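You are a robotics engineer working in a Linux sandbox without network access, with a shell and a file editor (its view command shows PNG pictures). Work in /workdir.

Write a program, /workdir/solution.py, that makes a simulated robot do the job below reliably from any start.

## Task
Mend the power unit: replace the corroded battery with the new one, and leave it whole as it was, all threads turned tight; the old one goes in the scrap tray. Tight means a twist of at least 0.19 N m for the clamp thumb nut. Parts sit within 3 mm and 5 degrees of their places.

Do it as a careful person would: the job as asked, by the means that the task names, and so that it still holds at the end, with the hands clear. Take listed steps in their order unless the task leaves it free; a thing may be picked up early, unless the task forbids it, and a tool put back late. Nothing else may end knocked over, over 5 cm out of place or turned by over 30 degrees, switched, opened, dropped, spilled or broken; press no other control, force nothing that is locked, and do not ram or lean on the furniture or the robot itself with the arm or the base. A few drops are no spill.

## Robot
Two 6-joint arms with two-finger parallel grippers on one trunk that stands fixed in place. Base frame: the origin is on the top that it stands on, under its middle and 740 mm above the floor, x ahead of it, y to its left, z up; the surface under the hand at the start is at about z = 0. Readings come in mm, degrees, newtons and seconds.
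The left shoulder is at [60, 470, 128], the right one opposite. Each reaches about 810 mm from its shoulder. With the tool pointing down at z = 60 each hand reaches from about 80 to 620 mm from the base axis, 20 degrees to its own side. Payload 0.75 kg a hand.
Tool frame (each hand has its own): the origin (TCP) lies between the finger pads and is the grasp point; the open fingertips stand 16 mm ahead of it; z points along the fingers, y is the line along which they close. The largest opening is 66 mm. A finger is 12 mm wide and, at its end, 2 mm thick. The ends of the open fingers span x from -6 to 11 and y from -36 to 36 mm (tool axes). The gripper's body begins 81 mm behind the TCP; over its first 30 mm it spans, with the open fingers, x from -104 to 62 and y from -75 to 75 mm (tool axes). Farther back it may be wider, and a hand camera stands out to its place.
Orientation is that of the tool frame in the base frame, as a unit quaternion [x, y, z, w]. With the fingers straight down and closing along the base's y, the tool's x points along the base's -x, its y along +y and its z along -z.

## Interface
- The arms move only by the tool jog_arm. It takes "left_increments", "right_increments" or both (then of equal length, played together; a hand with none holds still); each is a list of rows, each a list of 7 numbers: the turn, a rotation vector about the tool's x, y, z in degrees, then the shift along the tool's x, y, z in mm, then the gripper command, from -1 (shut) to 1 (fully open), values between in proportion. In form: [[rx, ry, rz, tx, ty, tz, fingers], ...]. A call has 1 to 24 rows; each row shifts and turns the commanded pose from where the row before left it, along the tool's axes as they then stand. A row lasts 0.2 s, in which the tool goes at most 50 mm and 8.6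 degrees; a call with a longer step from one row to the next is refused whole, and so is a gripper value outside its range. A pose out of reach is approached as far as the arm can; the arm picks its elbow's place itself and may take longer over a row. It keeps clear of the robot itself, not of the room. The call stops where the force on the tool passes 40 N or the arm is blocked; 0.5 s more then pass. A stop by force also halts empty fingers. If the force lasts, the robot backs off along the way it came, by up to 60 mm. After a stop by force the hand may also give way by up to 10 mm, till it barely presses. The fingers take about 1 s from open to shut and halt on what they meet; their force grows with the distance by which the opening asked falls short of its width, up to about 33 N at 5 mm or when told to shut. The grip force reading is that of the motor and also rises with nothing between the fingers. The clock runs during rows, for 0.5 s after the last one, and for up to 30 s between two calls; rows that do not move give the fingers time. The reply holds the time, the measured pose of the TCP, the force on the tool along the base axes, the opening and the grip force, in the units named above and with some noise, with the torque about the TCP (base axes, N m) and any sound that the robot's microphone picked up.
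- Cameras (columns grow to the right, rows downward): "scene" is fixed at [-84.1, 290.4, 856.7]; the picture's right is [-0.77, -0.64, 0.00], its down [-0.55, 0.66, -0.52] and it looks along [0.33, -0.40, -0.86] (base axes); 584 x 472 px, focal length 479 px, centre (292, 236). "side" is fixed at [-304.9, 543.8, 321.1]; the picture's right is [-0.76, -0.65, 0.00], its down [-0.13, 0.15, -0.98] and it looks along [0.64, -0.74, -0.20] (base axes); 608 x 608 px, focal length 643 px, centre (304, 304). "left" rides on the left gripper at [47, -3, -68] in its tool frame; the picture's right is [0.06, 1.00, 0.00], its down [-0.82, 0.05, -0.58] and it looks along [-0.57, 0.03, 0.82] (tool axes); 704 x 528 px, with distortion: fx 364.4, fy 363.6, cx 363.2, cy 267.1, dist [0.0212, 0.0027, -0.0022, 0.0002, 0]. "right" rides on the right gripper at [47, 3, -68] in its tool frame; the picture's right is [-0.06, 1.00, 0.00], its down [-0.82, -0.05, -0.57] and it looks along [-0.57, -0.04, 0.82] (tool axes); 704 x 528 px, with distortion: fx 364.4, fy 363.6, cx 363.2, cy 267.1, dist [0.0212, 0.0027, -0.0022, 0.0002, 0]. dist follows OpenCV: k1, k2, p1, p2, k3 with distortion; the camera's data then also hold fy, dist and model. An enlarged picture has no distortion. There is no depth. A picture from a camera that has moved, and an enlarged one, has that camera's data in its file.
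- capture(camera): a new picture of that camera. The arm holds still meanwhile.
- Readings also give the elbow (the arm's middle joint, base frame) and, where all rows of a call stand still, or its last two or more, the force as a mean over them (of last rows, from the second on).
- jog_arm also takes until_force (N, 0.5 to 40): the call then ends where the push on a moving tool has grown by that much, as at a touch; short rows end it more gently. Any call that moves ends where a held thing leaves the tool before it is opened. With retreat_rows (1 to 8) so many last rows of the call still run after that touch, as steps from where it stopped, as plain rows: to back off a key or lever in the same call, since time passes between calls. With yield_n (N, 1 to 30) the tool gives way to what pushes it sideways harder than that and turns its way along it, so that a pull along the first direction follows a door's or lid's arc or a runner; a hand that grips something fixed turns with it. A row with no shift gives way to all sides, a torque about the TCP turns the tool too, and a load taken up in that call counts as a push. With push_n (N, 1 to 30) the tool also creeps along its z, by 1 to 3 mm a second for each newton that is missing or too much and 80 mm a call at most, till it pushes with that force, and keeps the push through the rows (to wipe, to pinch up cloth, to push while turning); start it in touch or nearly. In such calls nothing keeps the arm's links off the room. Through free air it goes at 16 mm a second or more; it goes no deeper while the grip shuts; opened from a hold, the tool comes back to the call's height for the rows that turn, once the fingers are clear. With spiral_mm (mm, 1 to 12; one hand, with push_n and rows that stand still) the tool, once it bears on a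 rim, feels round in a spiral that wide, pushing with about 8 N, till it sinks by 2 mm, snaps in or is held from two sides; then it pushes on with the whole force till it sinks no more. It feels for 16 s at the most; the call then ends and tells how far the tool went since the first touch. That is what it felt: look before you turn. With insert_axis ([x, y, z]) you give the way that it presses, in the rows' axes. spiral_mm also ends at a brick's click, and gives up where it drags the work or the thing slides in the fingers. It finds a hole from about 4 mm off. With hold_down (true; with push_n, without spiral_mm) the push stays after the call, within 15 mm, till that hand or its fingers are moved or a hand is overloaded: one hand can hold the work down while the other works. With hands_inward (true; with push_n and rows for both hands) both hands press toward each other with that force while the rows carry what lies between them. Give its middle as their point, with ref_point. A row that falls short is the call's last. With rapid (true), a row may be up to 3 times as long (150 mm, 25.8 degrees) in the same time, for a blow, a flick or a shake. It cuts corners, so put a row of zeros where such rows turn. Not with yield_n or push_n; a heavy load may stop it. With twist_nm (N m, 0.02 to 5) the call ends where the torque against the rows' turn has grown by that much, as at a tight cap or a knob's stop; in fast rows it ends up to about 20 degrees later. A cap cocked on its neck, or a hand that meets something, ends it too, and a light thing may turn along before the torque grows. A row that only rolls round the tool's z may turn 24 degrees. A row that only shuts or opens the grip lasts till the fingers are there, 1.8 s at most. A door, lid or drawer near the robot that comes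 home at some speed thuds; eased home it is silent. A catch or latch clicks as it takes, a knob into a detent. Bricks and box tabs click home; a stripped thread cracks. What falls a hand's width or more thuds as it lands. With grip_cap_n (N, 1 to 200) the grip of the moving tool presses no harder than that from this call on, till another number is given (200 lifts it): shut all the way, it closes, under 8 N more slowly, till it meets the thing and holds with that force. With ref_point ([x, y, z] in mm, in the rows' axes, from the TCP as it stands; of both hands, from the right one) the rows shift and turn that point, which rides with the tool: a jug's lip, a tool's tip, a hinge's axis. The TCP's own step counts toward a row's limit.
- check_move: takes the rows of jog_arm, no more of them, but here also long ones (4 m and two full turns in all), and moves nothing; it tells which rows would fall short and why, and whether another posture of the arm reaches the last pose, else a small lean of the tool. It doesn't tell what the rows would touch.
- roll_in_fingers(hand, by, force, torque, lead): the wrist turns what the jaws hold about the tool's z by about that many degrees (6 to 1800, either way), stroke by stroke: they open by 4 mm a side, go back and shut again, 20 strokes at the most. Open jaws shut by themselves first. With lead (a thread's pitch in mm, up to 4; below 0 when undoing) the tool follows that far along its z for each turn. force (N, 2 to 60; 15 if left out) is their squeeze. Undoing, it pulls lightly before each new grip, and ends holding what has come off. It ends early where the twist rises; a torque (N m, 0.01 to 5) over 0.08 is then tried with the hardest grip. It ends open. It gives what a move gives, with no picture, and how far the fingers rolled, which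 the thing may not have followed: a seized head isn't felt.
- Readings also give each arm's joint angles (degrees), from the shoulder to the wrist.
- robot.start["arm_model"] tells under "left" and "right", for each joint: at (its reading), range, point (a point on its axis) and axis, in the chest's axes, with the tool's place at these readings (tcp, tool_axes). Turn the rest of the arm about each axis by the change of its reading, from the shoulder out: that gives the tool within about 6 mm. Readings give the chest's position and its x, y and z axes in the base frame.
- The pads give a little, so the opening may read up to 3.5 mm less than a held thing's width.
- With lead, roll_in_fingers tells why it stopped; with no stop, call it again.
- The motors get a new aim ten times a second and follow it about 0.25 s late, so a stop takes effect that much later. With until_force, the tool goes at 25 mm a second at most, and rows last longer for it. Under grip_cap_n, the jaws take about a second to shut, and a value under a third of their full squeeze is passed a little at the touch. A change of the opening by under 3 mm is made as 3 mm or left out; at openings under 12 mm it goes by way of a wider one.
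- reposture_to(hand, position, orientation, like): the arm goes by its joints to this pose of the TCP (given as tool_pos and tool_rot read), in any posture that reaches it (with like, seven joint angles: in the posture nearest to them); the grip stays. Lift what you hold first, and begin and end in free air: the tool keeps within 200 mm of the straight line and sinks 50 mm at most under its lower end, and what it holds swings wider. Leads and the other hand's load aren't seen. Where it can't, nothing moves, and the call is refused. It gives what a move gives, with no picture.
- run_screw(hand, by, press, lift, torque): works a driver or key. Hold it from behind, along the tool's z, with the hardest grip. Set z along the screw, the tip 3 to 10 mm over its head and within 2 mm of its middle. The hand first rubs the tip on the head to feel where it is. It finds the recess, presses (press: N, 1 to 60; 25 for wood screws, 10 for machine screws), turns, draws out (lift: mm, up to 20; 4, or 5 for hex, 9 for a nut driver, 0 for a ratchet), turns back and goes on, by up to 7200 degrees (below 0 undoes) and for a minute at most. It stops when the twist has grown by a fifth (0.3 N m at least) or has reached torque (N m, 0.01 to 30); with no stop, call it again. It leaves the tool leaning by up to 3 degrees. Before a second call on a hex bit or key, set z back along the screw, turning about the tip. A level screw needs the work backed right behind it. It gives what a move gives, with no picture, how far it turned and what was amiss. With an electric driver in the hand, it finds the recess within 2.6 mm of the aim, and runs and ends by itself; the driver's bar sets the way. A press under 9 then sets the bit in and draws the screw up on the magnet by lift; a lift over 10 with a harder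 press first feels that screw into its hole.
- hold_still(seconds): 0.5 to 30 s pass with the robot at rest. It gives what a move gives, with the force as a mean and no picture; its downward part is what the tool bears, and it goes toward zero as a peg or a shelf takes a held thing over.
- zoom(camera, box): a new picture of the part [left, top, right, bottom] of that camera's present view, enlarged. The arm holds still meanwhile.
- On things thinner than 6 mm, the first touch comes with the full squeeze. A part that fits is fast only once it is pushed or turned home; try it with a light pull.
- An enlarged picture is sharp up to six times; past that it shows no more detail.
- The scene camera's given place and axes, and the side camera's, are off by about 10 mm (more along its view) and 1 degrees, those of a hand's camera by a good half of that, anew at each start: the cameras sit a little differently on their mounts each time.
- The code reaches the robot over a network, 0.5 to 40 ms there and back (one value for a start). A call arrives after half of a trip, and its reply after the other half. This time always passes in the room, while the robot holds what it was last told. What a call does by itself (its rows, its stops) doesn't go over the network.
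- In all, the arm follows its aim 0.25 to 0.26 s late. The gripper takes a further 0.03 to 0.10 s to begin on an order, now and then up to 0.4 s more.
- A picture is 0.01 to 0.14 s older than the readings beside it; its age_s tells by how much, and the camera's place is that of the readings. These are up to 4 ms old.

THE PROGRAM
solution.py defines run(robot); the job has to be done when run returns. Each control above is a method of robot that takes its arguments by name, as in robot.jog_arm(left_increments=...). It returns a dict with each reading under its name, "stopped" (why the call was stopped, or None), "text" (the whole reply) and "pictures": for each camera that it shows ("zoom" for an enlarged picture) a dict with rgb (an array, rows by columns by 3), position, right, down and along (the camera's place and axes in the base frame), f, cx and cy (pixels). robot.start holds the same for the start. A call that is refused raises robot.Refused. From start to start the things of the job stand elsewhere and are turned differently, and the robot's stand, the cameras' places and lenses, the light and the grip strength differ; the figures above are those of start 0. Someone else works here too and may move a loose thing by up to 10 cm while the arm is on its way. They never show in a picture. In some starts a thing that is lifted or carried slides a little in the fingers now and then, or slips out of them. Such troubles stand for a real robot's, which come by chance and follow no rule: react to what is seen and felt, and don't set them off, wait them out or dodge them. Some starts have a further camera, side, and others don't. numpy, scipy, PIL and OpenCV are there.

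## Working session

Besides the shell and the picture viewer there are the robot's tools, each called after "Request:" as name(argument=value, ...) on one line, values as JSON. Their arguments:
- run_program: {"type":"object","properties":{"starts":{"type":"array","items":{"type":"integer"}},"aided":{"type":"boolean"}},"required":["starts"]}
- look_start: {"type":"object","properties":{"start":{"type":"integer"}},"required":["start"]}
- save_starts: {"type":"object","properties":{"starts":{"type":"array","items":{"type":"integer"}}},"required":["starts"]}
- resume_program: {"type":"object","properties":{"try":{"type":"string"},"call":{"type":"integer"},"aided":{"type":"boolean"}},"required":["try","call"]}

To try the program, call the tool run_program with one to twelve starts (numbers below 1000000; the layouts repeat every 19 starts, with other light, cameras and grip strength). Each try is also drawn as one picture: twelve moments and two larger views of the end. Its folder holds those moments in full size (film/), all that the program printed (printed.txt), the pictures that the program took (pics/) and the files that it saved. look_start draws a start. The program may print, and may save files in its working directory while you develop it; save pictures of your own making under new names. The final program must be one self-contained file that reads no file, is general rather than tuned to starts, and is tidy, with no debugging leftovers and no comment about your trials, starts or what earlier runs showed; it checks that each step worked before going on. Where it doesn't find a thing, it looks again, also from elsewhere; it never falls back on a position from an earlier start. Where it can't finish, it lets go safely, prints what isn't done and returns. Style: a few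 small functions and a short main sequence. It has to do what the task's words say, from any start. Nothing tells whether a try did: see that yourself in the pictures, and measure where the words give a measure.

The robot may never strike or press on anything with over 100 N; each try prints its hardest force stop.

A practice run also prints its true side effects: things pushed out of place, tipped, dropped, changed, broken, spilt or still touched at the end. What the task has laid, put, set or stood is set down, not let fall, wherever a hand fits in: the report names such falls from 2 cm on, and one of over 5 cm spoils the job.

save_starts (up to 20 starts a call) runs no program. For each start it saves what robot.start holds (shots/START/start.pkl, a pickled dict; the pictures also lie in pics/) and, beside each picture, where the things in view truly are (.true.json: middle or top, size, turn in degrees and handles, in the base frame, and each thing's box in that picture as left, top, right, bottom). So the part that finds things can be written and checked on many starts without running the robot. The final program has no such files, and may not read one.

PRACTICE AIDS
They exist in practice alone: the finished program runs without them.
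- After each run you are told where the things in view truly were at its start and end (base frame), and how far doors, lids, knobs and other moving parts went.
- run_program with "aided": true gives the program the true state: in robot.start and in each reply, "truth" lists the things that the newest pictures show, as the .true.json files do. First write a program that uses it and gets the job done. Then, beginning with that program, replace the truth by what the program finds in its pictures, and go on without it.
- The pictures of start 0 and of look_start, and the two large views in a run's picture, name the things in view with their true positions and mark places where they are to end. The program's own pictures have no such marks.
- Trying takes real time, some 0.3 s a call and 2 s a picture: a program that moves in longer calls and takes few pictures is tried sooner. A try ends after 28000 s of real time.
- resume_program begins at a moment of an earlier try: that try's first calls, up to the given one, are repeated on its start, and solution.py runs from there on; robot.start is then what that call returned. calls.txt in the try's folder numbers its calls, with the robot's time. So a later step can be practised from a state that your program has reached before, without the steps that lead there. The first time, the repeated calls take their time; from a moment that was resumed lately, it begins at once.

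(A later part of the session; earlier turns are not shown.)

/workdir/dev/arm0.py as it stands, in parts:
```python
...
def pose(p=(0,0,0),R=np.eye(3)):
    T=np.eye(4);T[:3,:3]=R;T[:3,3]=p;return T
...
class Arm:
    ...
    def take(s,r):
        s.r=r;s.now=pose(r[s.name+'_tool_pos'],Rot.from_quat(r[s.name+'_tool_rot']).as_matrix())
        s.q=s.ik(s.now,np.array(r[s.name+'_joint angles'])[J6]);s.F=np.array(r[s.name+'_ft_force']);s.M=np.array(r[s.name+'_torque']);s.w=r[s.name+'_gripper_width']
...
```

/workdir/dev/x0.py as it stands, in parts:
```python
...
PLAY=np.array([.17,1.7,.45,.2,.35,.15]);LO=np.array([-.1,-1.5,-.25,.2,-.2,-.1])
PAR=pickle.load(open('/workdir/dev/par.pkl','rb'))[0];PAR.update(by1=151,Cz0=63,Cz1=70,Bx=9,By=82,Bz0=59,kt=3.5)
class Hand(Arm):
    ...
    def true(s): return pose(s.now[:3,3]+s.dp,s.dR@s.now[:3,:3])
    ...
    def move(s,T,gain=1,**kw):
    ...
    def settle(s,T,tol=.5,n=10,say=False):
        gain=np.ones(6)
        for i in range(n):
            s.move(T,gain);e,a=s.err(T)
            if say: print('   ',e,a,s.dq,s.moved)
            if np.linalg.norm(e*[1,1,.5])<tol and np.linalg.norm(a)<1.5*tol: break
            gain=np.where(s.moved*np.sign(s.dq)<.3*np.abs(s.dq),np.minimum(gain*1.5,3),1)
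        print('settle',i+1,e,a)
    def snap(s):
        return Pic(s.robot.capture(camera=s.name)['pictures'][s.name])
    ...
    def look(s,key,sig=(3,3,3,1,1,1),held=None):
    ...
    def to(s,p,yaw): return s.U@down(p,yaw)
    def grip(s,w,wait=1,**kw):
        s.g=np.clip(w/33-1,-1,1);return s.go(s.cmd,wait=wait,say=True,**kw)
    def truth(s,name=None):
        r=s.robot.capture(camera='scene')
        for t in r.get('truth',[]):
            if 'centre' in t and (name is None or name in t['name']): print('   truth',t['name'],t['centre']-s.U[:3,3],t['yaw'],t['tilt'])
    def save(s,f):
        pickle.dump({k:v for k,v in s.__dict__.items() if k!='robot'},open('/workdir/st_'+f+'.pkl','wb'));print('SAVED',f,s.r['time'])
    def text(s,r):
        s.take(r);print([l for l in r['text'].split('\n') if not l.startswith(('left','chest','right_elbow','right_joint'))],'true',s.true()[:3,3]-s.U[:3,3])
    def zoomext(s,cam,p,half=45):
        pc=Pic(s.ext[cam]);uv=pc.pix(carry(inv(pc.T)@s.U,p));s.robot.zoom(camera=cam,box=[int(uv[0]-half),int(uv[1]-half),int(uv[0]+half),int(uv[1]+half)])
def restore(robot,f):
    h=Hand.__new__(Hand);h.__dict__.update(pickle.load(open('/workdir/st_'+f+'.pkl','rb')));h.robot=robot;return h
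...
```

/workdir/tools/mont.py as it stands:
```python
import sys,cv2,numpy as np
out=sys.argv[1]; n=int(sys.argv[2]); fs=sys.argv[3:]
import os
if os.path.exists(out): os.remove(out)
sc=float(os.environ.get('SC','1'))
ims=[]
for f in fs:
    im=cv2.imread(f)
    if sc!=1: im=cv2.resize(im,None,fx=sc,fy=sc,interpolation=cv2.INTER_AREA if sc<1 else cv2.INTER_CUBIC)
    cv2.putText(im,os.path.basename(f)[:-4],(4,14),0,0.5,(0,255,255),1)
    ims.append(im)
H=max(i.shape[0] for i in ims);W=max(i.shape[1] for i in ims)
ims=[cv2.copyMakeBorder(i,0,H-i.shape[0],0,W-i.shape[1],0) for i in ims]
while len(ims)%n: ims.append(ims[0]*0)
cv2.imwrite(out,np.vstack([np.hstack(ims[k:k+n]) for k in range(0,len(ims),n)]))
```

```bash
cd /workdir; cat dev/arm0.py dev/vis0.py dev/pm.py dev/ba.py
```

```text
import numpy as np
from scipy.spatial.transform import Rotation as Rot
np.set_printoptions(precision=2,suppress=True,linewidth=170)
def pose(p=(0,0,0),R=np.eye(3)):
    T=np.eye(4);T[:3,:3]=R;T[:3,3]=p;return T
def rot(v): return Rot.from_rotvec(v,degrees=True).as_matrix()
def rotvec(R): return Rot.from_matrix(R).as_rotvec(degrees=True)
def down(p,yaw): return pose(p,rot([0,0,yaw])@np.diag([-1.,1,-1]))
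inv=np.linalg.inv
J6=[0,1,3,4,5,6]
class Arm:
    def __init__(s,robot,name,model=None):
        s.robot=robot;s.name=name;m=(model or robot.start['arm_model'])[name]
        ch=np.array(robot.start['chest position']);ch=np.array([0,0,128.])
        s.P=np.array(m['point'])[J6]+ch;A=np.array(m['axis'])[J6];s.A=A/np.linalg.norm(A,axis=1)[:,None];s.at=np.array(m['at'])[J6]
        s.T0=pose(np.array(m['tcp'])+ch,Rot.from_matrix(np.array(m['tool_axes']).T).as_matrix())
        s.take(robot.start);s.cmd=s.now.copy();s.g=1
    def fk(s,q):
        T=np.eye(4);ax=[];pt=[]
        for p,a,x in zip(s.P,s.A,q-s.at):
            ax.append(T[:3,:3]@a);pt.append(T[:3,:3]@p+T[:3,3]);R=rot(a*x);T=T@pose(p-R@p,R)
        T=T@s.T0;ax=np.array(ax)
        return T,np.vstack([np.radians(np.cross(ax,T[:3,3]-np.array(pt))).T,ax.T])
    def ik(s,T,q):
        for _ in range(8):
            F,J=s.fk(q);q=q+np.linalg.solve(J,np.r_[T[:3,3]-F[:3,3],rotvec(T[:3,:3]@F[:3,:3].T)])
        return q
    def take(s,r):
        s.r=r;s.now=pose(r[s.name+'_tool_pos'],Rot.from_quat(r[s.name+'_tool_rot']).as_matrix())
        s.q=s.ik(s.now,np.array(r[s.name+'_joint angles'])[J6]);s.F=np.array(r[s.name+'_ft_force']);s.M=np.array(r[s.name+'_torque']);s.w=r[s.name+'_gripper_width']
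    def go(s,T,step=25,turn=7,wait=0,say=False,**kw):
        rv=rotvec(s.cmd[:3,:3].T@T[:3,:3]);d=T[:3,3]-s.cmd[:3,3]
        n=max(1,int(np.ceil(max(np.linalg.norm(d)/step,np.linalg.norm(rv)/turn))))
        rows=[[*(rv/n),*((s.cmd[:3,:3]@rot(rv*k/n)).T@d/n),s.g] for k in range(n)]+[[0]*6+[s.g]]*wait
        for k in range(0,len(rows),24):
            r=s.robot.jog_arm(**{s.name+'_increments':[[float(v) for v in row] for row in rows[k:k+24]]},**kw)
            if r['stopped']: break
        s.cmd=T.copy();s.take(r)
        if say: print('t',r['time'],'now',s.now[:3,3],'err',s.now[:3,3]-T[:3,3],'F',s.F,'M',s.M,'w',s.w,r[s.name+'_grasp_force'],r['stopped'],[l for l in r['text'].split('\n') if not l.startswith(('left','right','chest','time'))])
        return r
import numpy as np, cv2, json, itertools
from scipy.spatial import ConvexHull
from scipy.ndimage import map_coordinates
from arm0 import pose,rot,rotvec,inv,down
def carry(T,p): return np.asarray(p,float)@T[:3,:3].T+T[:3,3]
def load(f):
    d=json.load(open(f[:-4]+'.json'));d['rgb']=cv2.imread(f)[:,:,::-1].copy();return Pic(d)
class Pic:
    def __init__(s,d):
        s.rgb=d['rgb'];s.img=cv2.GaussianBlur(d['rgb'].astype(np.float32),(0,0),0.7)
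        s.T=pose(d['position'],__import__('scipy').spatial.transform.Rotation.from_matrix(np.array([d['right'],d['down'],d['along']]).T).as_matrix())
        s.f=np.array([d['f'],d.get('fy',d['f'])]);s.c=np.array([d['cx'],d['cy']])-.5;s.dist=np.array(d.get('dist',np.zeros(5)),float)
        s.K=np.array([[s.f[0],0,s.c[0]],[0,s.f[1],s.c[1]],[0,0,1]])
    def pix(s,P):
        x=P[...,:2]/np.maximum(P[...,2:],1e-3);r2=np.minimum((x*x).sum(-1,keepdims=True),4);k1,k2,p1,p2,_=s.dist
        return (x*(1+k1*r2+k2*r2*r2+2*(x@[p2,p1])[...,None])+r2*[p2,p1])*s.f+s.c
    def rays(s,uv):
        x=cv2.undistortPoints(np.array(uv,float).reshape(-1,1,2),s.K,s.dist)[:,0];return np.c_[x,np.ones(len(x))]
    def at(s,uv):
        return cv2.remap(s.img,uv[...,0].astype(np.float32),uv[...,1].astype(np.float32),cv2.INTER_LINEAR,borderMode=cv2.BORDER_REPLICATE)
class Solid:
    def __init__(s,pts,colour,use=True):
        s.pts=np.array(pts,float);s.colour=np.array(colour,float);s.use=use
        h=ConvexHull(s.pts);eq=h.equations
        s.planes=eq[np.unique(eq.round(5),axis=0,return_index=True)[1]]
        e=[(i,j,*np.delete(h.simplices[i],k)) for i,nb in enumerate(h.neighbors) for k,j in enumerate(nb) if j>i and eq[i,:3]@eq[j,:3]<.99999]
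        e=np.array(e);s.sides=eq[e[:,:2]];s.ends=s.pts[e[:,2:]]
    def hit(s,eye,d):
        den=d@s.planes[:,:3].T;t=-(s.planes[:,:3]@eye+s.planes[:,3])/np.where(np.abs(den)<1e-9,1e-9,den)
        near=np.where(den<-1e-9,t,0).max(1);far=np.where(den>-1e-9,t,np.inf).min(1)
        return np.where(near<far,near,np.inf)
def box(x,y,z,colour,bevel=0,use=True):
    c=np.array(list(itertools.product(x,y,z)),float)
    if bevel:
        inw=np.sign(c.mean(0)-c)*bevel;c=np.vstack([c+inw*m for m in 1-np.eye(3)])
    return Solid(c,colour,use)
def drum(x,y,r,z,colour,n=24,use=True):
    a=np.arange(n)*2*np.pi/n
    return Solid([[x+r*np.cos(t),y+r*np.sin(t),h] for t in a for h in z],colour,use)
TABLE=np.array([120.,122,120])
def cast(scene,d):
    """scene: list of (solids, T obj->cam). returns depth, colour"""
    best=np.full(len(d),np.inf);col=np.tile(TABLE,(len(d),1))
    for solids,T in scene:
        eye=inv(T)[:3,3];dd=d@T[:3,:3]
        for s in solids:
            t=s.hit(eye,dd);m=t<best;best[m]=t[m];col[m]=s.colour
    return best,col
def outline(pic,solids,T,others=(),gap=5):
    eye=inv(T)[:3,3];P=[];D=[];C=[];ID=[];I=[]
    for k,s in enumerate(solids):
        if not s.use: continue
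        f=s.sides@np.r_[eye,1]>0;e=s.ends[f[:,0]!=f[:,1]];ec=carry(T,e);e=e[(ec[...,2]>15).any(1)]
        if not len(e): continue
        L=np.linalg.norm(e[:,1]-e[:,0],axis=1);z=np.maximum(carry(T,e.mean(1))[:,2],40)
        n=np.maximum(1,np.round(L*pic.f[0]/z/gap)).astype(int);i=np.repeat(np.arange(len(e)),n);u=np.concatenate([(np.arange(m)+.5)/m for m in n])
        P.append(e[i,0]+u[:,None]*(e[i,1]-e[i,0]));D.append((e[i,1]-e[i,0])/L[i,None]);C.append(np.tile(s.colour,(len(i),1)));ID.append(np.full(len(i),k));I.append(np.tile(s.pts.mean(0),(len(i),1)))
    P,D,C,ID,I=map(np.concatenate,(P,D,C,ID,I))
    Pc=carry(T,P);uv=pic.pix(Pc);h,w=pic.img.shape[:2]
    ok=(Pc[:,2]>15)&(uv>4).all(1)&(uv<[w-5,h-5]).all(1)
    P,D,C,ID,I,Pc,uv=[a[ok] for a in (P,D,C,ID,I,Pc,uv)]
    t=pic.pix(carry(T,P+.1*D))-uv;N=t[:,::-1]*[1,-1];N/=np.linalg.norm(N,axis=1)[:,None]+1e-12
    N*=-np.sign(((pic.pix(carry(T,P+.01*(I-P)))-uv)*N).sum(1))[:,None]
    if not len(P): return P,uv,N,C,ID
    sc=[(solids,T),*others]
    zo,co=cast(sc,pic.rays(uv+1.5*N));zi,ci=cast(sc,pic.rays(uv-1.5*N))
    ok=(ci==C).all(1)&(zo>Pc[:,2]-3)&(np.abs(zi-Pc[:,2])<25)&(np.linalg.norm(co-C,axis=1)>25)
    return P[ok],uv[ok],N[ok],(C-co)[ok],ID[ok]
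def edge_scores(pic,uv,N,dc,R):
    u=np.arange(-R-1,R+2);prof=pic.at(uv[:,None]+u[None,:,None]*N[:,None])
    g=prof[:,:-2]-prof[:,2:];d=dc/np.linalg.norm(dc,axis=1)[:,None]
    return (g*d[:,None]).sum(-1)
def nudge(T,x,c):
    R=rot(x[3:]);return T@pose(c-R@c+x[:3],R)
def jac(pic,T,P,N,c):
    uv=pic.pix(carry(T,P))
    return np.stack([((pic.pix(carry(nudge(T,.01*e,c),P))-uv)*N).sum(1)/.01 for e in np.eye(6)],1)
def peaks(pic,uv,N,dc,R):
    S=edge_scores(pic,uv,N,dc,R+1);u=np.arange(-R,R+1)
    mid=S[:,1:-1];pk=(mid>=S[:,:-2])&(mid>=S[:,2:])
    k=np.argmax(np.where(pk,np.sqrt(np.maximum(mid,0))*np.exp(-.5*(u/R)**2),0),1);i=np.arange(len(k))
    a,b,c=S[i,k],S[i,k+1],S[i,k+2]
    return u[k]+np.clip(.5*(a-c)/np.minimum(a-2*b+c,-1e-6),-.5,.5),pk[i,k]&(b>5)
def fit(pic,solids,T,others=(),sig=(5,5,5,3,3,3),Rs=(20,14,10,7,5,3,3),c=None):
    T0=T;x=np.zeros(6);W=np.diag(1/np.array(sig,float)**2)
    if c is None: c=np.zeros(3)
    for R in Rs:
        P,uv,N,dc,ID=outline(pic,solids,T,others)
        r,ok=peaks(pic,uv,N,dc,R);J=jac(pic,T,P,N,c);dx=np.zeros(6)
        for sc in (R/2,R/3,R/4,R/6,R/6):
            w=ok/(1+((r-J@dx)/sc)**2)**2/sc**2*.1
            dx=np.linalg.solve(J.T@(w[:,None]*J)+W,J.T@(w*r)-W@x)
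        x=x+dx;T=nudge(T0,x,c)
    res=r-J@dx
    return T,(ok&(np.abs(res)<1)).mean(),(uv,N,r,ok,ID,res)
def draw(pic,info,k=2):
    uv,N,r,ok,ID,res=info;im=cv2.resize(pic.rgb[:,:,::-1],None,fx=k,fy=k,interpolation=cv2.INTER_CUBIC)
    for p,o,e in zip(uv,ok,res): cv2.circle(im,tuple(np.round(((p+.5)*k-.5)*8).astype(int)),8,(0,255,0) if o and abs(e)<1 else (0,0,255),-1,cv2.LINE_AA,3)
    return im
def ortho(pic,T,z,x=(-60,115),y=(-115,175),s=4):
    X,Y=np.meshgrid(np.arange(x[1],x[0],-1/s),np.arange(y[1],y[0],-1/s),indexing='ij')
    uv=pic.pix(carry(T,np.stack([X,Y,np.full_like(X,z)],-1))).astype(np.float32)
    im=cv2.remap(pic.rgb,uv[...,0],uv[...,1],cv2.INTER_CUBIC)[:,:,::-1].copy()
    for v in range(int(np.ceil(x[0]/10))*10,x[1],10):
        r=int((x[1]-v)*s);im[r:r+1,::3]=(255,0,255);cv2.putText(im,str(v),(0,r),0,.4,(0,255,255),1)
    for v in range(int(np.ceil(y[0]/10))*10,y[1],10):
        r=int((y[1]-v)*s);im[::3,r:r+1]=(255,0,255);cv2.putText(im,str(v),(r,10),0,.35,(0,255,255),1)
    return im
def search(pic,solids,T,others=(),sig=(5,5,5,3,3,3),c=np.zeros(3),keep=None,n=1500,rng=np.random.default_rng(0)):
    P,uv,N,dc,ID=outline(pic,solids,T,others,gap=7)
    if keep is not None:
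        m=keep(P,uv);P,uv,N,dc=[a[m] for a in (P,uv,N,dc)]
    sig=np.array(sig,float)
    J=np.stack([(pic.pix(carry(nudge(T,.01*e,c),P))-uv)/.01 for e in np.eye(6)])
    A=(J*N).sum(-1)*sig[:,None];ev,V=np.linalg.eigh(A@A.T/len(P));ev=np.sqrt(np.maximum(ev,1e-9))
    d=(dc/(np.linalg.norm(dc,axis=1)*(np.linalg.norm(dc,axis=1)+30))[:,None]).astype(np.float32)
    Z=rng.normal(size=(2*n,6))*1.3;h=max(ev[-1]/3,2)
    while True:
        img=cv2.GaussianBlur(pic.img,(0,0),h*.6);at=(uv+np.tensordot(Z*sig,J,1)).astype(np.float32);o=(N*h).astype(np.float32)
        g=cv2.remap(img,at-o,None,cv2.INTER_LINEAR,borderMode=cv2.BORDER_REPLICATE)-cv2.remap(img,at+o,None,cv2.INTER_LINEAR,borderMode=cv2.BORDER_REPLICATE)
        s=np.tanh(2*np.einsum('hpc,pc->hp',g,d)).mean(1)-.003*(Z*Z).sum(1)
        Z=Z[np.argsort(-s)[:40]]
        if h<=1.5: return nudge(T,Z[0]*sig,c)
        Z=np.vstack([Z,Z[rng.integers(0,40,n)]+(rng.normal(size=(n,6))*np.minimum(.5*h/ev,.5))@V.T]);h*=.72
from vis0 import *
CREAM=(205,195,170);BLUE=(25,70,140);YEL=(220,165,30);GREY=(105,98,85);METAL=(170,175,185);BLACK=(40,38,36);GREEN=(30,100,50);PCB=(18,72,42);LIME=(60,140,70);RED=(150,35,30);DARK=(58,56,54)
PAR=dict(fl=4,wt=2,wh=22,px0=63,px1=97,py0=-80,py1=80,pz=6,sx0=89,sx1=97,sy0=-65,sy1=65,sz=16,tx0=27,tx1=87,ty0=107,ty1=153,tz=40,cx0=42,cx1=72,cy0=102,cy1=158,cz=44,cb=4,
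 bx0=-25,bx1=-11,by0=117,by1=153,bz=16,kx=25.5,ky=53,kz=17,kt=3,ox0=25,ox1=45,oy0=25,oy1=43,oz=62,sr=3,nr=12,
 Cx0=10,Cx1=48,Cy=46,Cz0=65,Cz1=73,Hx0=22,Hx1=36,Hy=20,Bx=9,By=82,Bz0=59,Bz1=69,Ax=21.5,Ay=48.5,Az=59,X0=-47,X1=103,Y0=-100,Y1=160,sy=68)
def make(p,key):
    globals().update(p);S=[]
    if 'U' in key:
        S+=[box((X0,X1),(Y0,Y1),(0,fl),CREAM),box((X1-wt,X1),(Y0,Y1),(0,wh),CREAM),box((X0,X1),(Y0,Y0+wt),(0,wh),CREAM),box((X0,X1),(Y1-wt,Y1),(0,wh),CREAM),
        box((px0,px1),(py0,py1),(fl,pz),PCB),box((sx0,sx1),(sy0,sy1),(pz,sz),LIME),box((tx0,tx1),(ty0,ty1),(fl,tz),DARK),box((cx0,cx1),(cy0,cy1),(fl,cz),YEL,cb),box((bx0,bx1),(by0,by1),(fl,bz),LIME),
        box((-kx,-kx+kt),(-ky,ky),(fl,kz),BLACK),box((kx-kt,kx),(-ky,ky),(fl,kz),BLACK),box((-kx,kx),(-ky,-ky+kt),(fl,kz),BLACK),box((-kx,kx),(ky-kt,ky),(fl,kz),BLACK),
        box((ox0,ox1),(oy0,oy1),(fl,oz),BLACK),box((ox0,ox1),(-oy1,-oy0),(fl,oz),RED)]+[drum(0,y,sr,(fl,77),(150,148,142),12,use=False) for y in (sy,-sy)]
    if 'B' in key: S+=[box((-Bx,Bx),(-By,By),(Bz0,Bz1),BLUE)]
    if 'C' in key: S+=[box((Cx0,Cx1),(-Cy,Cy),(Cz0,Cz1),YEL),box((Hx0,Hx1),(-Hy,Hy),(Cz1,85),YEL,2)]
    if 'O' in key: S+=[box((-Ax,Ax),(-Ay,Ay),(7,Az),GREY,use=False)]
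    if 'N' in key: S+=[drum(0,y,nr,(69,81),METAL,use=False) for y in (sy,-sy)]
    return S
def fingers(w):
    out=[]
    for sg in (1,-1):
        out.append(Solid([[x,sg*(w/2+y),16] for x in (5,-5) for y in (0,1.6)]+[[x,sg*(w/2+y),-24] for x in (15,-17.6) for y in (3,16.8)],(35,35,35)))
        out.append(Solid([[x,sg*(w/2+y),-24] for x in (17,-18) for y in (2,30)]+[[x,sg*(w/2+y),-55] for x in (33,-28) for y in (3,45)],(35,35,35),use=False))
    return out
from vis0 import *
def weights(s,P):
    a=s.ends[:,0];d=s.ends[:,1]-a
    u=np.clip(((P[:,None]-a)*d).sum(-1)/(d*d).sum(-1),0,1);k=np.linalg.norm(a+u[...,None]*d-P[:,None],axis=-1).argmin(1)
    vi=np.linalg.norm(s.ends[:,:,None]-s.pts,axis=-1).argmin(-1)[k];u=u[np.arange(len(P)),k]
    W=np.zeros((len(P),len(s.pts)));W[np.arange(len(P)),vi[:,0]]=1-u;W[np.arange(len(P)),vi[:,1]]=u
    return W
def bundle(views,make,par,psig,Rs=(6,4,3,3,2,2),verbose=True):
    """views: dict(pic,T,T0,sig,key,c, keep(optional)); make(par,key)->solids"""
    names=[k for k in par if psig.get(k,psig.get('*',5))>0];p0=dict(par);par=dict(par);n=len(names)
    for v in views: v.setdefault('x',np.zeros(6));v.setdefault('T0',v['T']);v.setdefault('c',np.zeros(3))
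    for R in Rs:
        cache={};blocks=[]
        for v in views:
            key=v['key']
            if key not in cache:
                S=make(par,key);cache[key]=S,[[(b.pts-a.pts)/.01 for a,b in zip(S,make({**par,k:par[k]+.01},key))] for k in names]
            S,dS=cache[key];pic=v['pic'];T=v['T']
            P,uv,N,dc,ID=outline(pic,S,T,v.get('others',()))
            if 'keep' in v:
                m=v['keep'](P,uv);P,uv,N,dc,ID=[a[m] for a in (P,uv,N,dc,ID)]
            r,ok=peaks(pic,uv,N,dc,int(R*v.get('k',1)));Jx=jac(pic,T,P,N,v['c']);Jp=np.zeros((len(P),n))
            G=np.stack([((pic.pix(carry(T,P+.01*e))-uv)*N).sum(1)/.01 for e in np.eye(3)],1)
            for k in np.unique(ID):
                m=ID==k;W=weights(S[k],P[m])
                for j in range(n):
                    if np.any(dS[j][k]): Jp[m,j]=((W@dS[j][k])*G[m]).sum(1)
            blocks.append((Jx,Jp,r,ok));v['info']=[uv,N,r,ok,ID,r]
        M=n+6*len(views);dx=np.zeros(M)
        for sc in (R/2,R/3,R/4,R/4):
            H=np.zeros((M,M));g=np.zeros(M)
            for j,k in enumerate(names): w=1/psig.get(k,psig.get('*',5))**2;H[j,j]+=w;g[j]-=w*(par[k]-p0[k])
            for i,(v,(Jx,Jp,r,ok)) in enumerate(zip(views,blocks)):
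                ix=np.r_[np.arange(n),n+6*i+np.arange(6)];J=np.c_[Jp,Jx];res=r-J@dx[ix];s=sc*v.get('k',1);w=ok/(1+(res/s)**2)**2/s**2*.2
                H[np.ix_(ix,ix)]+=J.T@(w[:,None]*J);g[ix]+=J.T@(w*r);W=1/np.array(v['sig'],float)**2
                H[ix[n:],ix[n:]]+=W;g[ix[n:]]-=W*v['x'];v['info'][5]=res
            dx=np.linalg.solve(H,g)
        for j,k in enumerate(names): par[k]+=dx[j]
        for i,v in enumerate(views): v['x']=v['x']+dx[n+6*i:n+6*i+6];v['T']=nudge(v['T0'],v['x'],v['c'])
    sd=np.sqrt(np.diag(np.linalg.inv(H)))[:n]
    if verbose:
        print(' '.join(f'{k}={par[k]:.2f}({s:.2f})' for k,s in zip(names,sd)))
        print('inl',np.array([(v['info'][3]&(abs(v['info'][5])<1)).mean() for v in views]))
    return par
```

Request:
resume_program(try="009_start0", call=90, aided=true)

```text
start 0: the program ran to its end; ended at 424 s after 48 calls; force stops 0; side effects: none; picture: runs/011_start0/film.png
truly, at the start (base frame, mm): new battery middle [218.0, 176.0, 28.0], turned 94.0 degrees; battery clamp bar middle [213.0, -80.0, 64.0], turned -90.0 degrees; clamp thumb nut middle [213.0, -12.0, 75.0], turned -90.0 degrees; clamp thumb nut middle [213.0, -148.0, 75.0], turned -90.0 degrees; battery connector middle [242.0, -80.0, 72.0], turned -90.0 degrees; corroded battery middle [213.0, -80.0, 35.0], turned -90.0 degrees; scrap tray top [251.0, -340.0, 4.0], turned -90.0 degrees; lock power unit middle [241.0, -50.0, 39.0], turned -90.0 degrees; leaflet middle [501.0, -3.0, 133.0], turned -98.0 degrees; scrap tray middle [251.0, -340.0, 15.0], turned -90.0 degrees
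truly, at the end (base frame, mm): new battery middle [218.0, 176.0, 28.0], turned 94.0 degrees; battery clamp bar middle [212.0, -80.0, 64.0], turned -90.0 degrees; clamp thumb nut middle [213.0, -12.0, 78.0], turned -53.0 degrees; clamp thumb nut middle [128.0, -209.0, 6.0], turned -142.0 degrees; battery connector middle [272.0, -218.0, 13.0], turned -180.0 degrees; corroded battery middle [213.0, -80.0, 35.0], turned -90.0 degrees; scrap tray top [251.0, -340.0, 4.0], turned -90.0 degrees; lock power unit middle [241.0, -50.0, 39.0], turned -90.0 degrees; leaflet middle [501.0, -3.0, 133.0], turned -98.0 degrees; scrap tray middle [251.0, -340.0, 15.0], turned -90.0 degrees; terminal block middle [586.0, 530.0, 8.0], turned -83.0 degrees
idth: 23.7', 'right_grasp_force: 33.0', "right joints allow a turn about the tool's z of: [260.0, -90.0]"] true [ -2.88 -69.9   91.55]
t 277.4 now [ 211.8 -158.    94.5] err [  0.17  -1.92 -13.23] F [-1.5 -2.8 -3.2] M [0.12 0.   0.01] w 23.7 32.8 None []
t 278.2 now [ 212.6 -156.4   97.2] err [  0.94  -0.33 -11.68] F [ 0.9 -0.1 -3.2] M [ 0.12 -0.07 -0.06] w 23.7 32.8 None []
t 278.9 now [ 212.7 -156.7  102.1] err [-0.01 -2.01 -9.54] F [ 0.1 -0.5 -3.1] M [ 0.11 -0.08 -0.01] w 23.7 33.1 None []
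   truth clamp thumb nut [ 0. 68. 75.] -90.0 0
   truth clamp thumb nut [  1. -67.  90.] -84.0 1
   truth clamp thumb nut [ 0. 68. 75.] -90.0 0
   truth clamp thumb nut [ -83. -128.   22.] -143.0 2
stopped in row 10 (right hand): the force on the tool changed by as much as was asked; the commanded pose now lies on the row's line, as far along as the tool got [ -82.48 -130.7    16.85]
t 288.1 now [ 130.3 -220.3   19.5] err [ -2.79  -1.77 -12.75] F [-0.1  0.2  0.2] M [ 0.08  0.01 -0.03] w 40.0 0.2 None []
   truth clamp thumb nut [ 0. 68. 75.] -90.0 0
   truth clamp thumb nut [ -85. -129.    6.] -142.0 0
look UBO 0.65 at [ -2.61  69.38 132.24] jump [-3.23  2.28 -0.7 ] [ 0.51  0.09 -0.97] dp [-4.91 10.38 -2.56] [ 0.75 -5.59  4.21]
settle 10 [-0.31 -1.12 -1.76] [-0.24  0.07  0.3 ]
look UBO 0.56 at [ 0.03 67.63 98.44] jump [0.35 0.75 0.2 ] [ 0.06 -0.06  0.24] dp [-4.57 11.13 -2.36] [ 0.82 -5.65  4.45]
settle 2 [-0.37 -0.07 -1.16] [ 0.09 -0.05 -0.01]
look UBO 0.53 at [-0.05 67.57 87.88] jump [ 0.31 -0.37  0.04] [0.06 0.07 0.23] dp [-4.25 10.77 -2.32] [ 0.89 -5.58  4.67]
SAVED m0 302.5
['time: 378.5', 'right_tool_pos: [216.4, -26.5, 91.5]', 'right_tool_rot: [0.955, 0.289, -0.058, -0.001]', 'right_ft_force: [-1.1, -2.0, -0.4]', 'right_mean force: [-0.88, -2.23, -1.05]', 'right_torque: [0.12, -0.02, 0.01]', 'right_gripper_width: 65.9', 'right_grasp_force: 0.1', 'fingers rolled: -671.0', 'strokes: 6'] true [-0.85 64.27 89.18]
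   truth clamp thumb nut [ 0. 68. 77.] -142.0 0
   truth clamp thumb nut [ -85. -129.    6.] -142.0 0
['time: 424.4', 'right_tool_pos: [218.1, -27.2, 90.8]', 'right_tool_rot: [0.876, -0.479, -0.039, 0.042]', 'right_ft_force: [0.2, -1.6, -0.9]', 'right_mean force: [-1.04, -2.04, -1.04]', 'right_torque: [0.16, -0.03, -0.05]', 'right_gripper_width: 35.9', 'right_grasp_force: 0.1', 'fingers rolled: -450.0', 'strokes: 4'] true [ 0.85 63.57 88.48]
   truth clamp thumb nut [ 0. 68. 78.] -53.0 0
   truth clamp thumb nut [ -85. -129.    6.] -142.0 0
SAVED m1 424.4
```

```bash
cd /workdir; cat runs/011_start0/printed.txt | cut -c1-420; ls runs/011_start0/pics; tail -50 runs/011_start0/calls.txt | cut -c1-260
```

```text
look UBO 0.69 at [ -1.31 -68.44 118.6 ] jump [-0.31  0.38 -1.29] [-0.01 -0.49 -0.1 ] dp [-1.41  8.56 -2.1 ] [ 0.4  -5.79  5.25]
settle 2 [-0.11 -0.14 -0.9 ] [-0.01  0.12 -0.02]
look UBO 0.69 at [ -0.38 -68.6   92.35] jump [-0.27 -0.46  0.25] [-0.12  0.13 -0.05] dp [-1.68  8.1  -1.85] [ 0.29 -5.66  5.2 ]
t 275.3 now [ 214.3 -156.7   93.4] err [ 1.07 -0.16  0.41] F [-1.4 -1.1  8. ] M [-0.03  0.08 -0.01] w 23.7 32.7 None []
['time: 276.7', 'right_tool_pos: [211.8, -158.0, 93.4]', 'right_tool_rot: [0.95, -0.309, -0.05, 0.022]', 'right_ft_force: [-5.3, -8.7, 13.8]', 'right_torque: [-0.02, -0.02, -0.1]', 'right_gripper_width: 23.7', 'right_grasp_force: 33.0', "right joints allow a turn about the tool's z of: [260.0, -90.0]"] true [ -2.88 -69.9   91.55]
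t 277.4 now [ 211.8 -158.    94.5] err [  0.17  -1.92 -13.23] F [-1.5 -2.8 -3.2] M [0.12 0.   0.01] w 23.7 32.8 None []
t 278.2 now [ 212.6 -156.4   97.2] err [  0.94  -0.33 -11.68] F [ 0.9 -0.1 -3.2] M [ 0.12 -0.07 -0.06] w 23.7 32.8 None []
t 278.9 now [ 212.7 -156.7  102.1] err [-0.01 -2.01 -9.54] F [ 0.1 -0.5 -3.1] M [ 0.11 -0.08 -0.01] w 23.7 33.1 None []
   truth clamp thumb nut [ 0. 68. 75.] -90.0 0
   truth clamp thumb nut [  1. -67.  90.] -84.0 1
   truth clamp thumb nut [ 0. 68. 75.] -90.0 0
   truth clamp thumb nut [ -83. -128.   22.] -143.0 2
stopped in row 10 (right hand): the force on the tool changed by as much as was asked; the commanded pose now lies on the row's line, as far along as the tool got [ -82.48 -130.7    16.85]
t 288.1 now [ 130.3 -220.3   19.5] err [ -2.79  -1.77 -12.75] F [-0.1  0.2  0.2] M [ 0.08  0.01 -0.03] w 40.0 0.2 None []
   truth clamp thumb nut [ 0. 68. 75.] -90.0 0
   truth clamp thumb nut [ -85. -129.    6.] -142.0 0
look UBO 0.65 at [ -2.61  69.38 132.24] jump [-3.23  2.28 -0.7 ] [ 0.51  0.09 -0.97] dp [-4.91 10.38 -2.56] [ 0.75 -5.59  4.21]
settle 10 [-0.31 -1.12 -1.76] [-0.24  0.07  0.3 ]
look UBO 0.56 at [ 0.03 67.63 98.44] jump [0.35 0.75 0.2 ] [ 0.06 -0.06  0.24] dp [-4.57 11.13 -2.36] [ 0.82 -5.65  4.45]
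settle 2 [-0.37 -0.07 -1.16] [ 0.09 -0.05 -0.01]
look UBO 0.53 at [-0.05 67.57 87.88] jump [ 0.31 -0.37  0.04] [0.06 0.07 0.23] dp [-4.25 10.77 -2.32] [ 0.89 -5.58  4.67]
SAVED m0 302.5
['time: 378.5', 'right_tool_pos: [216.4, -26.5, 91.5]', 'right_tool_rot: [0.955, 0.289, -0.058, -0.001]', 'right_ft_force: [-1.1, -2.0, -0.4]', 'right_mean force: [-0.88, -2.23, -1.05]', 'right_torque: [0.12, -0.02, 0.01]', 'right_gripper_width: 65.9', 'right_grasp_force: 0.1', 'fingers rolled: -671.0', 'strokes: 6'] true [-0.85 64.27 89.18]
   truth clamp thumb nut [ 0. 68. 77.] -142.0 0
   truth clamp thumb nut [ -85. -129.    6.] -142.0 0
['time: 424.4', 'right_tool_pos: [218.1, -27.2, 90.8]', 'right_tool_rot: [0.876, -0.479, -0.039, 0.042]', 'right_ft_force: [0.2, -1.6, -0.9]', 'right_mean force: [-1.04, -2.04, -1.04]', 'right_torque: [0.16, -0.03, -0.05]', 'right_gripper_width: 35.9', 'right_grasp_force: 0.1', 'fingers rolled: -450.0', 'strokes: 4'] true [ 0.85 63.57 88.48]
   truth clamp thumb nut [ 0. 68. 78.] -53.0 0
   truth clamp thumb nut [ -85. -129.    6.] -142.0 0
SAVED m1 424.4
109_zoom.json
109_zoom.png
111_right.json
111_right.png
114_right.json
114_right.png
116_right.json
116_right.png
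117_zoom.json
117_zoom.png
122_scene.json
122_scene.png
123_zoom.json
123_zoom.png
125_right.json
125_right.png
126_zoom.json
126_zoom.png
127_zoom.json
127_zoom.png
130_scene.json
130_scene.png
133_scene.json
133_scene.png
135_right.json
135_right.png
138_right.json
138_right.png
149_right.json
149_right.png
152_right.json
152_right.png
155_scene.json
155_scene.png
158_scene.json
158_scene.png
159_right.json
159_right.png
89 267.6 s capture
90 267.6 s zoom
91 271.8 s jog_arm
92 271.8 s capture
93 273.0 s jog_arm
94 273.8 s jog_arm
95 273.8 s capture
96 275.3 s jog_arm
97 275.3 s capture
98 275.4 s zoom
99 276.7 s jog_arm
100 277.4 s jog_arm
101 278.2 s jog_arm
102 278.9 s jog_arm
103 278.9 s capture
104 278.9 s zoom
105 281.3 s jog_arm
106 281.3 s capture
107 281.3 s zoom
108 281.3 s zoom
109 282.9 s jog_arm
110 284.4 s jog_arm
111 284.4 s capture
112 287.0 s jog_arm
113 288.1 s jog_arm
114 288.1 s capture
115 289.2 s jog_arm
116 289.2 s capture
117 290.4 s jog_arm
118 292.7 s jog_arm
119 292.7 s capture
120 293.9 s jog_arm
121 294.6 s jog_arm
122 295.3 s jog_arm
123 296.1 s jog_arm
124 296.8 s jog_arm
125 297.6 s jog_arm
126 298.3 s jog_arm
127 299.1 s jog_arm
128 299.8 s jog_arm
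129 300.6 s jog_arm
130 300.6 s capture
131 301.6 s jog_arm
132 302.5 s jog_arm
133 302.5 s capture
134 378.5 s roll_in_fingers
135 378.5 s capture
136 424.4 s roll_in_fingers
137 424.4 s capture
138 424.4 s capture
```

View /workdir/runs/011_start0/film.png

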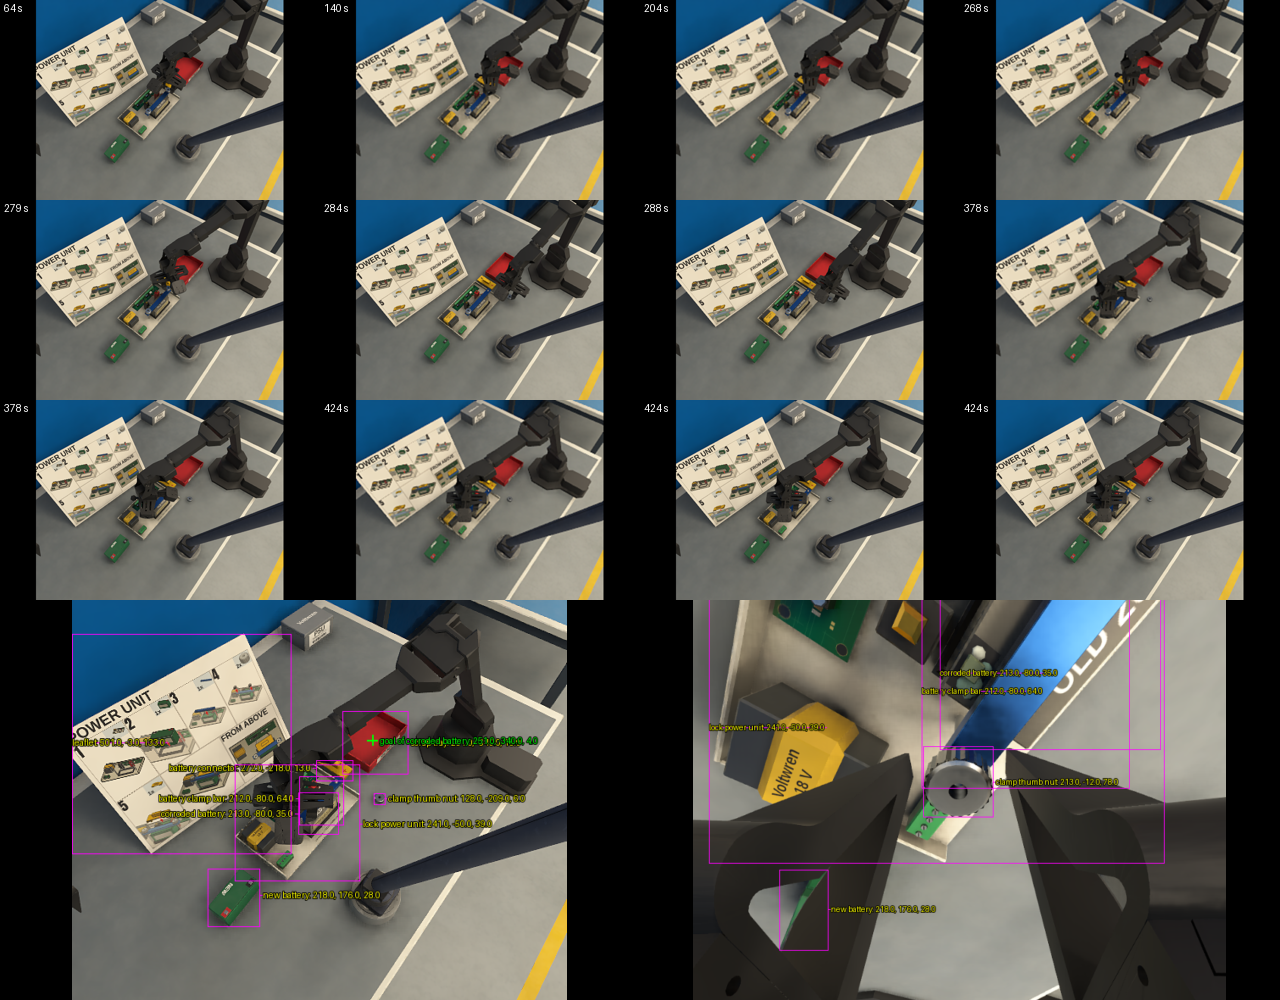

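```bash
cd /workdir; R=runs/011_start0/pics; ls $R | grep png | tr '\n' ' '; SC=0.6 python3 tools/mont.py /tmp/a.png 3 $R/116_right.png $R/117_zoom.png $R/123_zoom.png $R/125_right.png $R/126_zoom.png $R/127_zoom.png $R/135_right.png $R/152_right.png $R/159_right.png
```

```text
109_zoom.png 111_right.png 114_right.png 116_right.png 117_zoom.png 122_scene.png 123_zoom.png 125_right.png 126_zoom.png 127_zoom.png 130_scene.png 133_scene.png 135_right.png 138_right.png 149_right.png 152_right.png 155_scene.png 158_scene.png 159_right.png 
```

View /tmp/a.png

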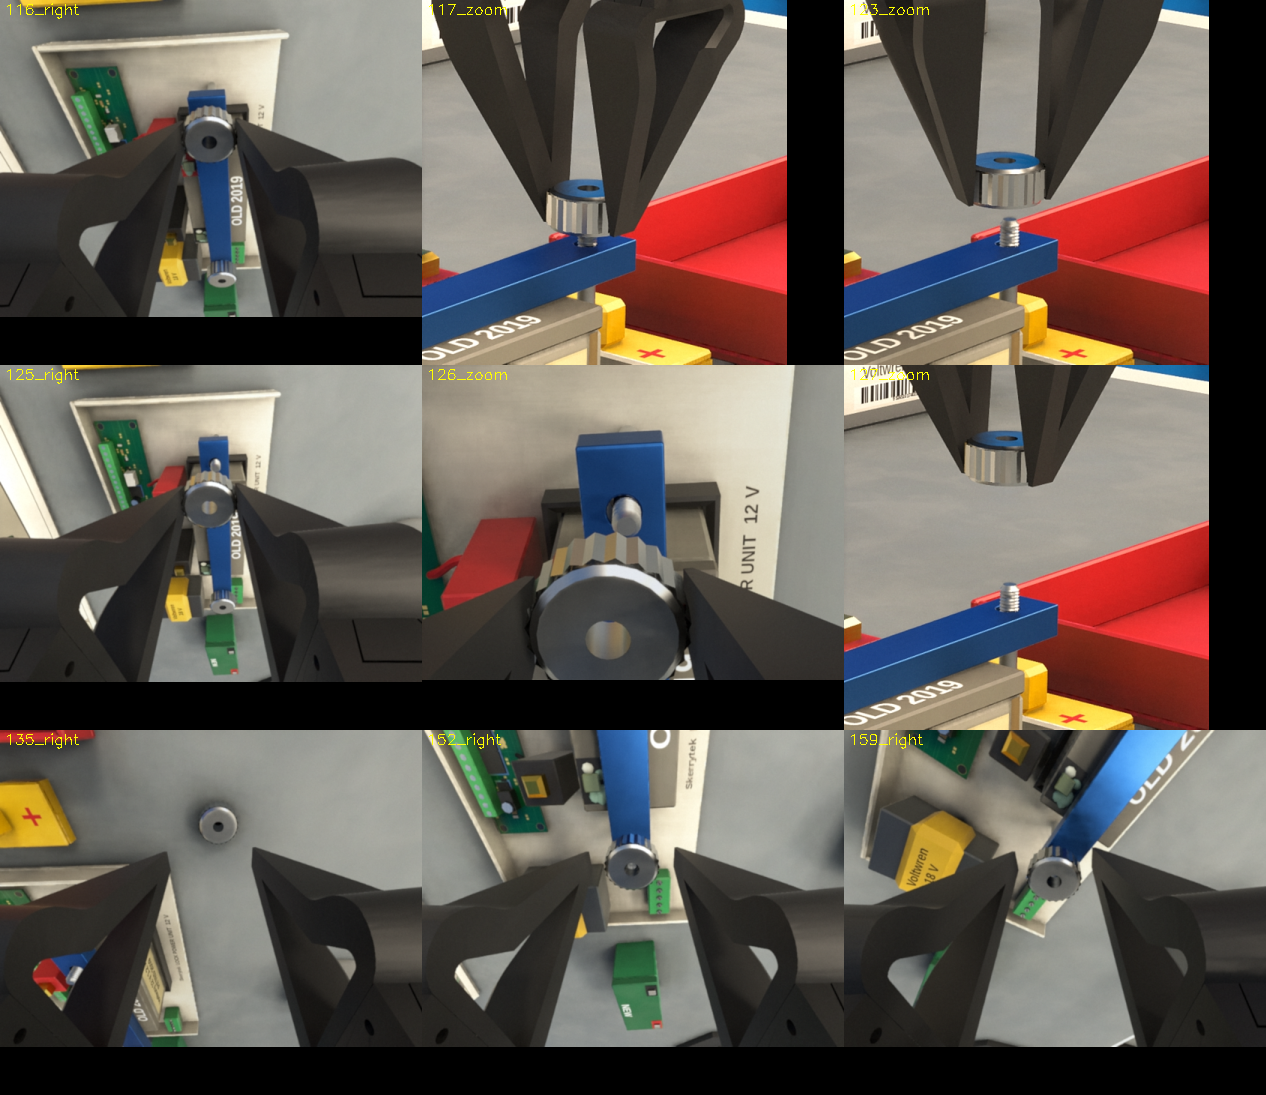

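```bash
cd /workdir; cat > solution.py <<'E'
import sys,pickle; sys.path.insert(0,'/workdir/dev')
from x0 import *
def putdown(a,p,yaw,name,w,hi=130):
    a.move(a.to([p[0],p[1],hi],yaw));a.move(a.to([p[0],p[1],p[2]+14],yaw));a.truth(name)
    r=robot_.jog_arm(right_increments=[[0,0,0,0,0,2,-1]]*15,until_force=6);a.take(r);print(r['stopped'],a.true()[:3,3]-a.U[:3,3]);a.slack=PLAY*[.5,.9,.5,.5,.5,.5];a.cmd=a.now.copy()
    a.grip(w);a.truth(name);a.move(a.to([p[0],p[1],p[2]+55],yaw));a.snap();a.move(a.to([p[0],p[1],hi],yaw))
def run(robot):
    global robot_;robot_=robot
    a=restore(robot,'m1');a.n=0;a.take(robot.start);a.slack=PLAY*.3;a.g=36/33-1
    for by in (-600,-600):
        r=robot.roll_in_fingers(hand='right',by=by,lead=-1,force=25);a.take(r);print(r['text']);a.truth('nut')
    print(a.q)
    X=a.true();yaw=np.degrees(np.arctan2(-X[1,0],-X[0,0]));print('yaw',yaw)
    a.move(a.to([0,68,125],yaw));a.move(a.to([0,68,125],45));a.move(a.to([0,68,125],90));a.look('UBO');a.settle(a.to([0,68,93],90),tol=.7,n=4);a.look('UBO');a.grip(0);a.snap()
    r=robot.jog_arm(right_increments=[[0,0,-15,0,0,0,-1]]*4);a.text(r)
    for k in range(3): a.move(a.true()@pose([0,0,-4]),say=True)
    a.truth('nut');a.move(a.to([0,68,130],90));a.snap()
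    putdown(a,[-20,-138,18],0,'nut',40)
    a.move(a.to([0,0,150],90));a.grip(34);a.look('UBO',sig=(5,5,5,2,2,2));a.settle(a.to([0,0,110],90),tol=1,n=3);a.look('UBO');a.settle(a.to([0,0,78],90),tol=.7,n=4);a.look('UBO');a.save('b0')
    a.grip(0);a.truth('bar');a.snap();a.zoomext('side',[0,0,70],60)
    for k in range(5): a.move(a.true()@pose([0,0,-4]),say=True);a.truth('bar')
    a.move(a.to([0,0,125],90));a.snap()
    putdown(a,[-80,0,19],90,'bar',34)
    a.move(a.to([0,0,170],90));a.grip(60);a.look('UO',sig=(5,5,5,2,2,2));a.move(a.to([0,0,120],90));a.look('UO');a.settle(a.to([0,0,90],90),tol=1,n=3);a.look('UO');a.settle(a.to([0,0,55],90),tol=1,n=3);a.snap();a.save('o0')
    a.grip(0);a.truth('corroded');a.snap();a.zoomext('side',[0,0,50],70)
    for k in range(5): a.move(a.true()@pose([0,0,-4]),say=True);a.truth('corroded')
    a.move(a.to([0,0,150],90));a.snap();a.zoomext('side',[0,0,70],90)
    putdown(a,[38,-260,52],90,'corroded',60,150)
    for p,yaw in [([0,0,200],0),([0,0,130],0),([-30,0,130],0),([0,0,130],45),([0,0,130],90),([0,60,130],90),([0,-60,130],90),([0,0,130],135),([0,0,130],180),([0,0,130],90),([0,0,130],0),([0,0,130],-45),([0,0,130],-90)]:
        a.move(a.to(p,yaw));a.look('U',sig=(5,5,5,2,2,2))
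    a.move(a.to([0,0,130],0));a.save('e0')
E
```

```text
(no output)
```

Request:
resume_program(try="011_start0", call=138, aided=true)

```text
start 0: the program ran to its end; ended at 655 s after 128 calls; force stops 0; side effects: none; picture: runs/012_start0/film.png
truly, at the start (base frame, mm): new battery middle [218.0, 176.0, 28.0], turned 94.0 degrees; battery clamp bar middle [213.0, -80.0, 64.0], turned -90.0 degrees; clamp thumb nut middle [213.0, -12.0, 75.0], turned -90.0 degrees; clamp thumb nut middle [213.0, -148.0, 75.0], turned -90.0 degrees; battery connector middle [242.0, -80.0, 72.0], turned -90.0 degrees; corroded battery middle [213.0, -80.0, 35.0], turned -90.0 degrees; scrap tray top [251.0, -340.0, 4.0], turned -90.0 degrees; lock power unit middle [241.0, -50.0, 39.0], turned -90.0 degrees; leaflet middle [501.0, -3.0, 133.0], turned -98.0 degrees; scrap tray middle [251.0, -340.0, 15.0], turned -90.0 degrees
truly, at the end (base frame, mm): new battery middle [218.0, 176.0, 28.0], turned 94.0 degrees; battery clamp bar middle [128.0, -76.0, 5.0], turned -90.0 degrees; clamp thumb nut middle [193.0, -220.0, 6.0], turned -50.0 degrees; clamp thumb nut middle [128.0, -209.0, 6.0], turned -142.0 degrees; battery connector middle [272.0, -218.0, 13.0], turned -180.0 degrees; corroded battery middle [252.0, -355.0, 32.0], turned -89.0 degrees; scrap tray top [251.0, -341.0, 4.0], turned -90.0 degrees; lock power unit middle [241.0, -50.0, 39.0], turned -90.0 degrees; scrap tray middle [251.0, -341.0, 15.0], turned -90.0 degrees; leaflet middle [501.0, -3.0, 133.0], turned -98.0 degrees; terminal block middle [586.0, 530.0, 8.0], turned -83.0 degrees
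 [ 1.6  4.5 -9. ] M [ 0.36 -0.06  0.04] w 42.5 33.3 None []
   truth corroded battery [-1. -1. 39.] -90.0 1
t 610.3 now [215.8 -89.5  61.4] err [ -0.28  -2.67 -14.22] F [  2.2   5.7 -11.5] M [ 0.48 -0.09  0.16] w 42.5 33.3 None []
   truth corroded battery [-1. -1. 41.] -90.0 1
t 611.0 now [215.1 -91.4  65.6] err [ -0.96  -4.49 -11.83] F [ 0.   1.2 -9.1] M [ 0.17 -0.04  0.01] w 42.5 32.1 None []
   truth corroded battery [-1. -3. 45.] -90.0 1
   truth corroded battery [  41. -275.   53.] -89.0 2
stopped in row 12 (right hand): the force on the tool changed by as much as was asked; the commanded pose now lies on the row's line, as far along as the tool got [  34.47 -264.09   50.17]
t 620.6 now [ 249.9 -353.7   51.7] err [-0.2 -0.1  0.1] F [-0.6 -0.4 -1.2] M [ 0.02 -0.1  -0.04] w 59.6 0.0 None []
   truth corroded battery [  39. -275.   32.] -89.0 0
look U 0.78 at [ -2.5    1.59 198.34] jump [-3.38  2.48 -1.12] [ 0.95  1.26 -0.88] dp [-6.   11.99 -2.56] [ 1.76 -4.31  4.09]
look U 0.73 at [ -0.14   3.14 133.64] jump [0.06 1.35 1.69] [-0.13  0.18  0.64] dp [-5.94 13.34 -0.86] [ 1.66 -4.12  4.72]
look U 0.67 at [-30.23   0.32 120.46] jump [-1.09  0.58 -1.17] [0.3  0.02 0.1 ] dp [-7.03 13.92 -2.04] [ 1.97 -4.11  4.81]
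look U 0.7 at [ -0.14  -4.24 131.1 ] jump [ 1.39 -2.26  0.23] [-1.19 -0.62 -0.5 ] dp [-5.64 11.66 -1.8 ] [ 0.74 -4.69  4.36]
look U 0.63 at [  2.87  -1.93 130.29] jump [ 1.71 -1.68 -0.51] [-0.09 -1.35  0.05] dp [-3.93  9.97 -2.31] [ 0.6  -6.04  4.42]
look U 0.71 at [  0.63  58.68 128.79] jump [-0.84 -0.59 -0.3 ] [ 0.6   0.17 -0.3 ] dp [-4.77  9.38 -2.61] [ 1.19 -5.9   4.09]
look U 0.73 at [  2.22 -57.03 131.19] jump [ 2.29  0.39 -0.2 ] [-0.93 -0.44  0.7 ] dp [-2.48  9.77 -2.81] [ 0.29 -6.3   4.83]
look U 0.63 at [  2.83  -1.41 128.13] jump [3.02 0.52 0.24] [ 0.84  0.13 -0.32] dp [ 0.53 10.29 -2.57] [ 1.12 -6.2   4.46]
look U 0.69 at [ -0.71   2.62 130.25] jump [-0.04  2.63  0.03] [ 1.18 -0.36 -0.34] dp [ 0.49 12.92 -2.55] [ 2.26 -6.61  4.07]
look U 0.66 at [ -3.5   -2.29 130.17] jump [-3.49 -2.51 -0.28] [-1.79  0.65  0.6 ] dp [-3.   10.41 -2.83] [ 0.53 -5.88  4.76]
look U 0.75 at [ -1.92   2.01 128.45] jump [-2.92  2.59  0.78] [1.03 1.68 0.3 ] dp [-5.92 13.01 -2.05] [ 1.64 -4.24  5.  ]
look U 0.61 at [ -0.26   1.16 130.45] jump [ 0.46  2.25 -0.  ] [ 1.1  -0.21  0.03] dp [-5.46 15.26 -2.05] [ 2.74 -4.5   4.99]
look U 0.66 at [  1.13   3.03 133.13] jump [ 1.59  2.67 -0.02] [ 0.16 -1.05 -0.11] dp [-3.87 17.93 -2.07] [ 2.84 -5.55  4.9 ]
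SAVED e0 654.8
```

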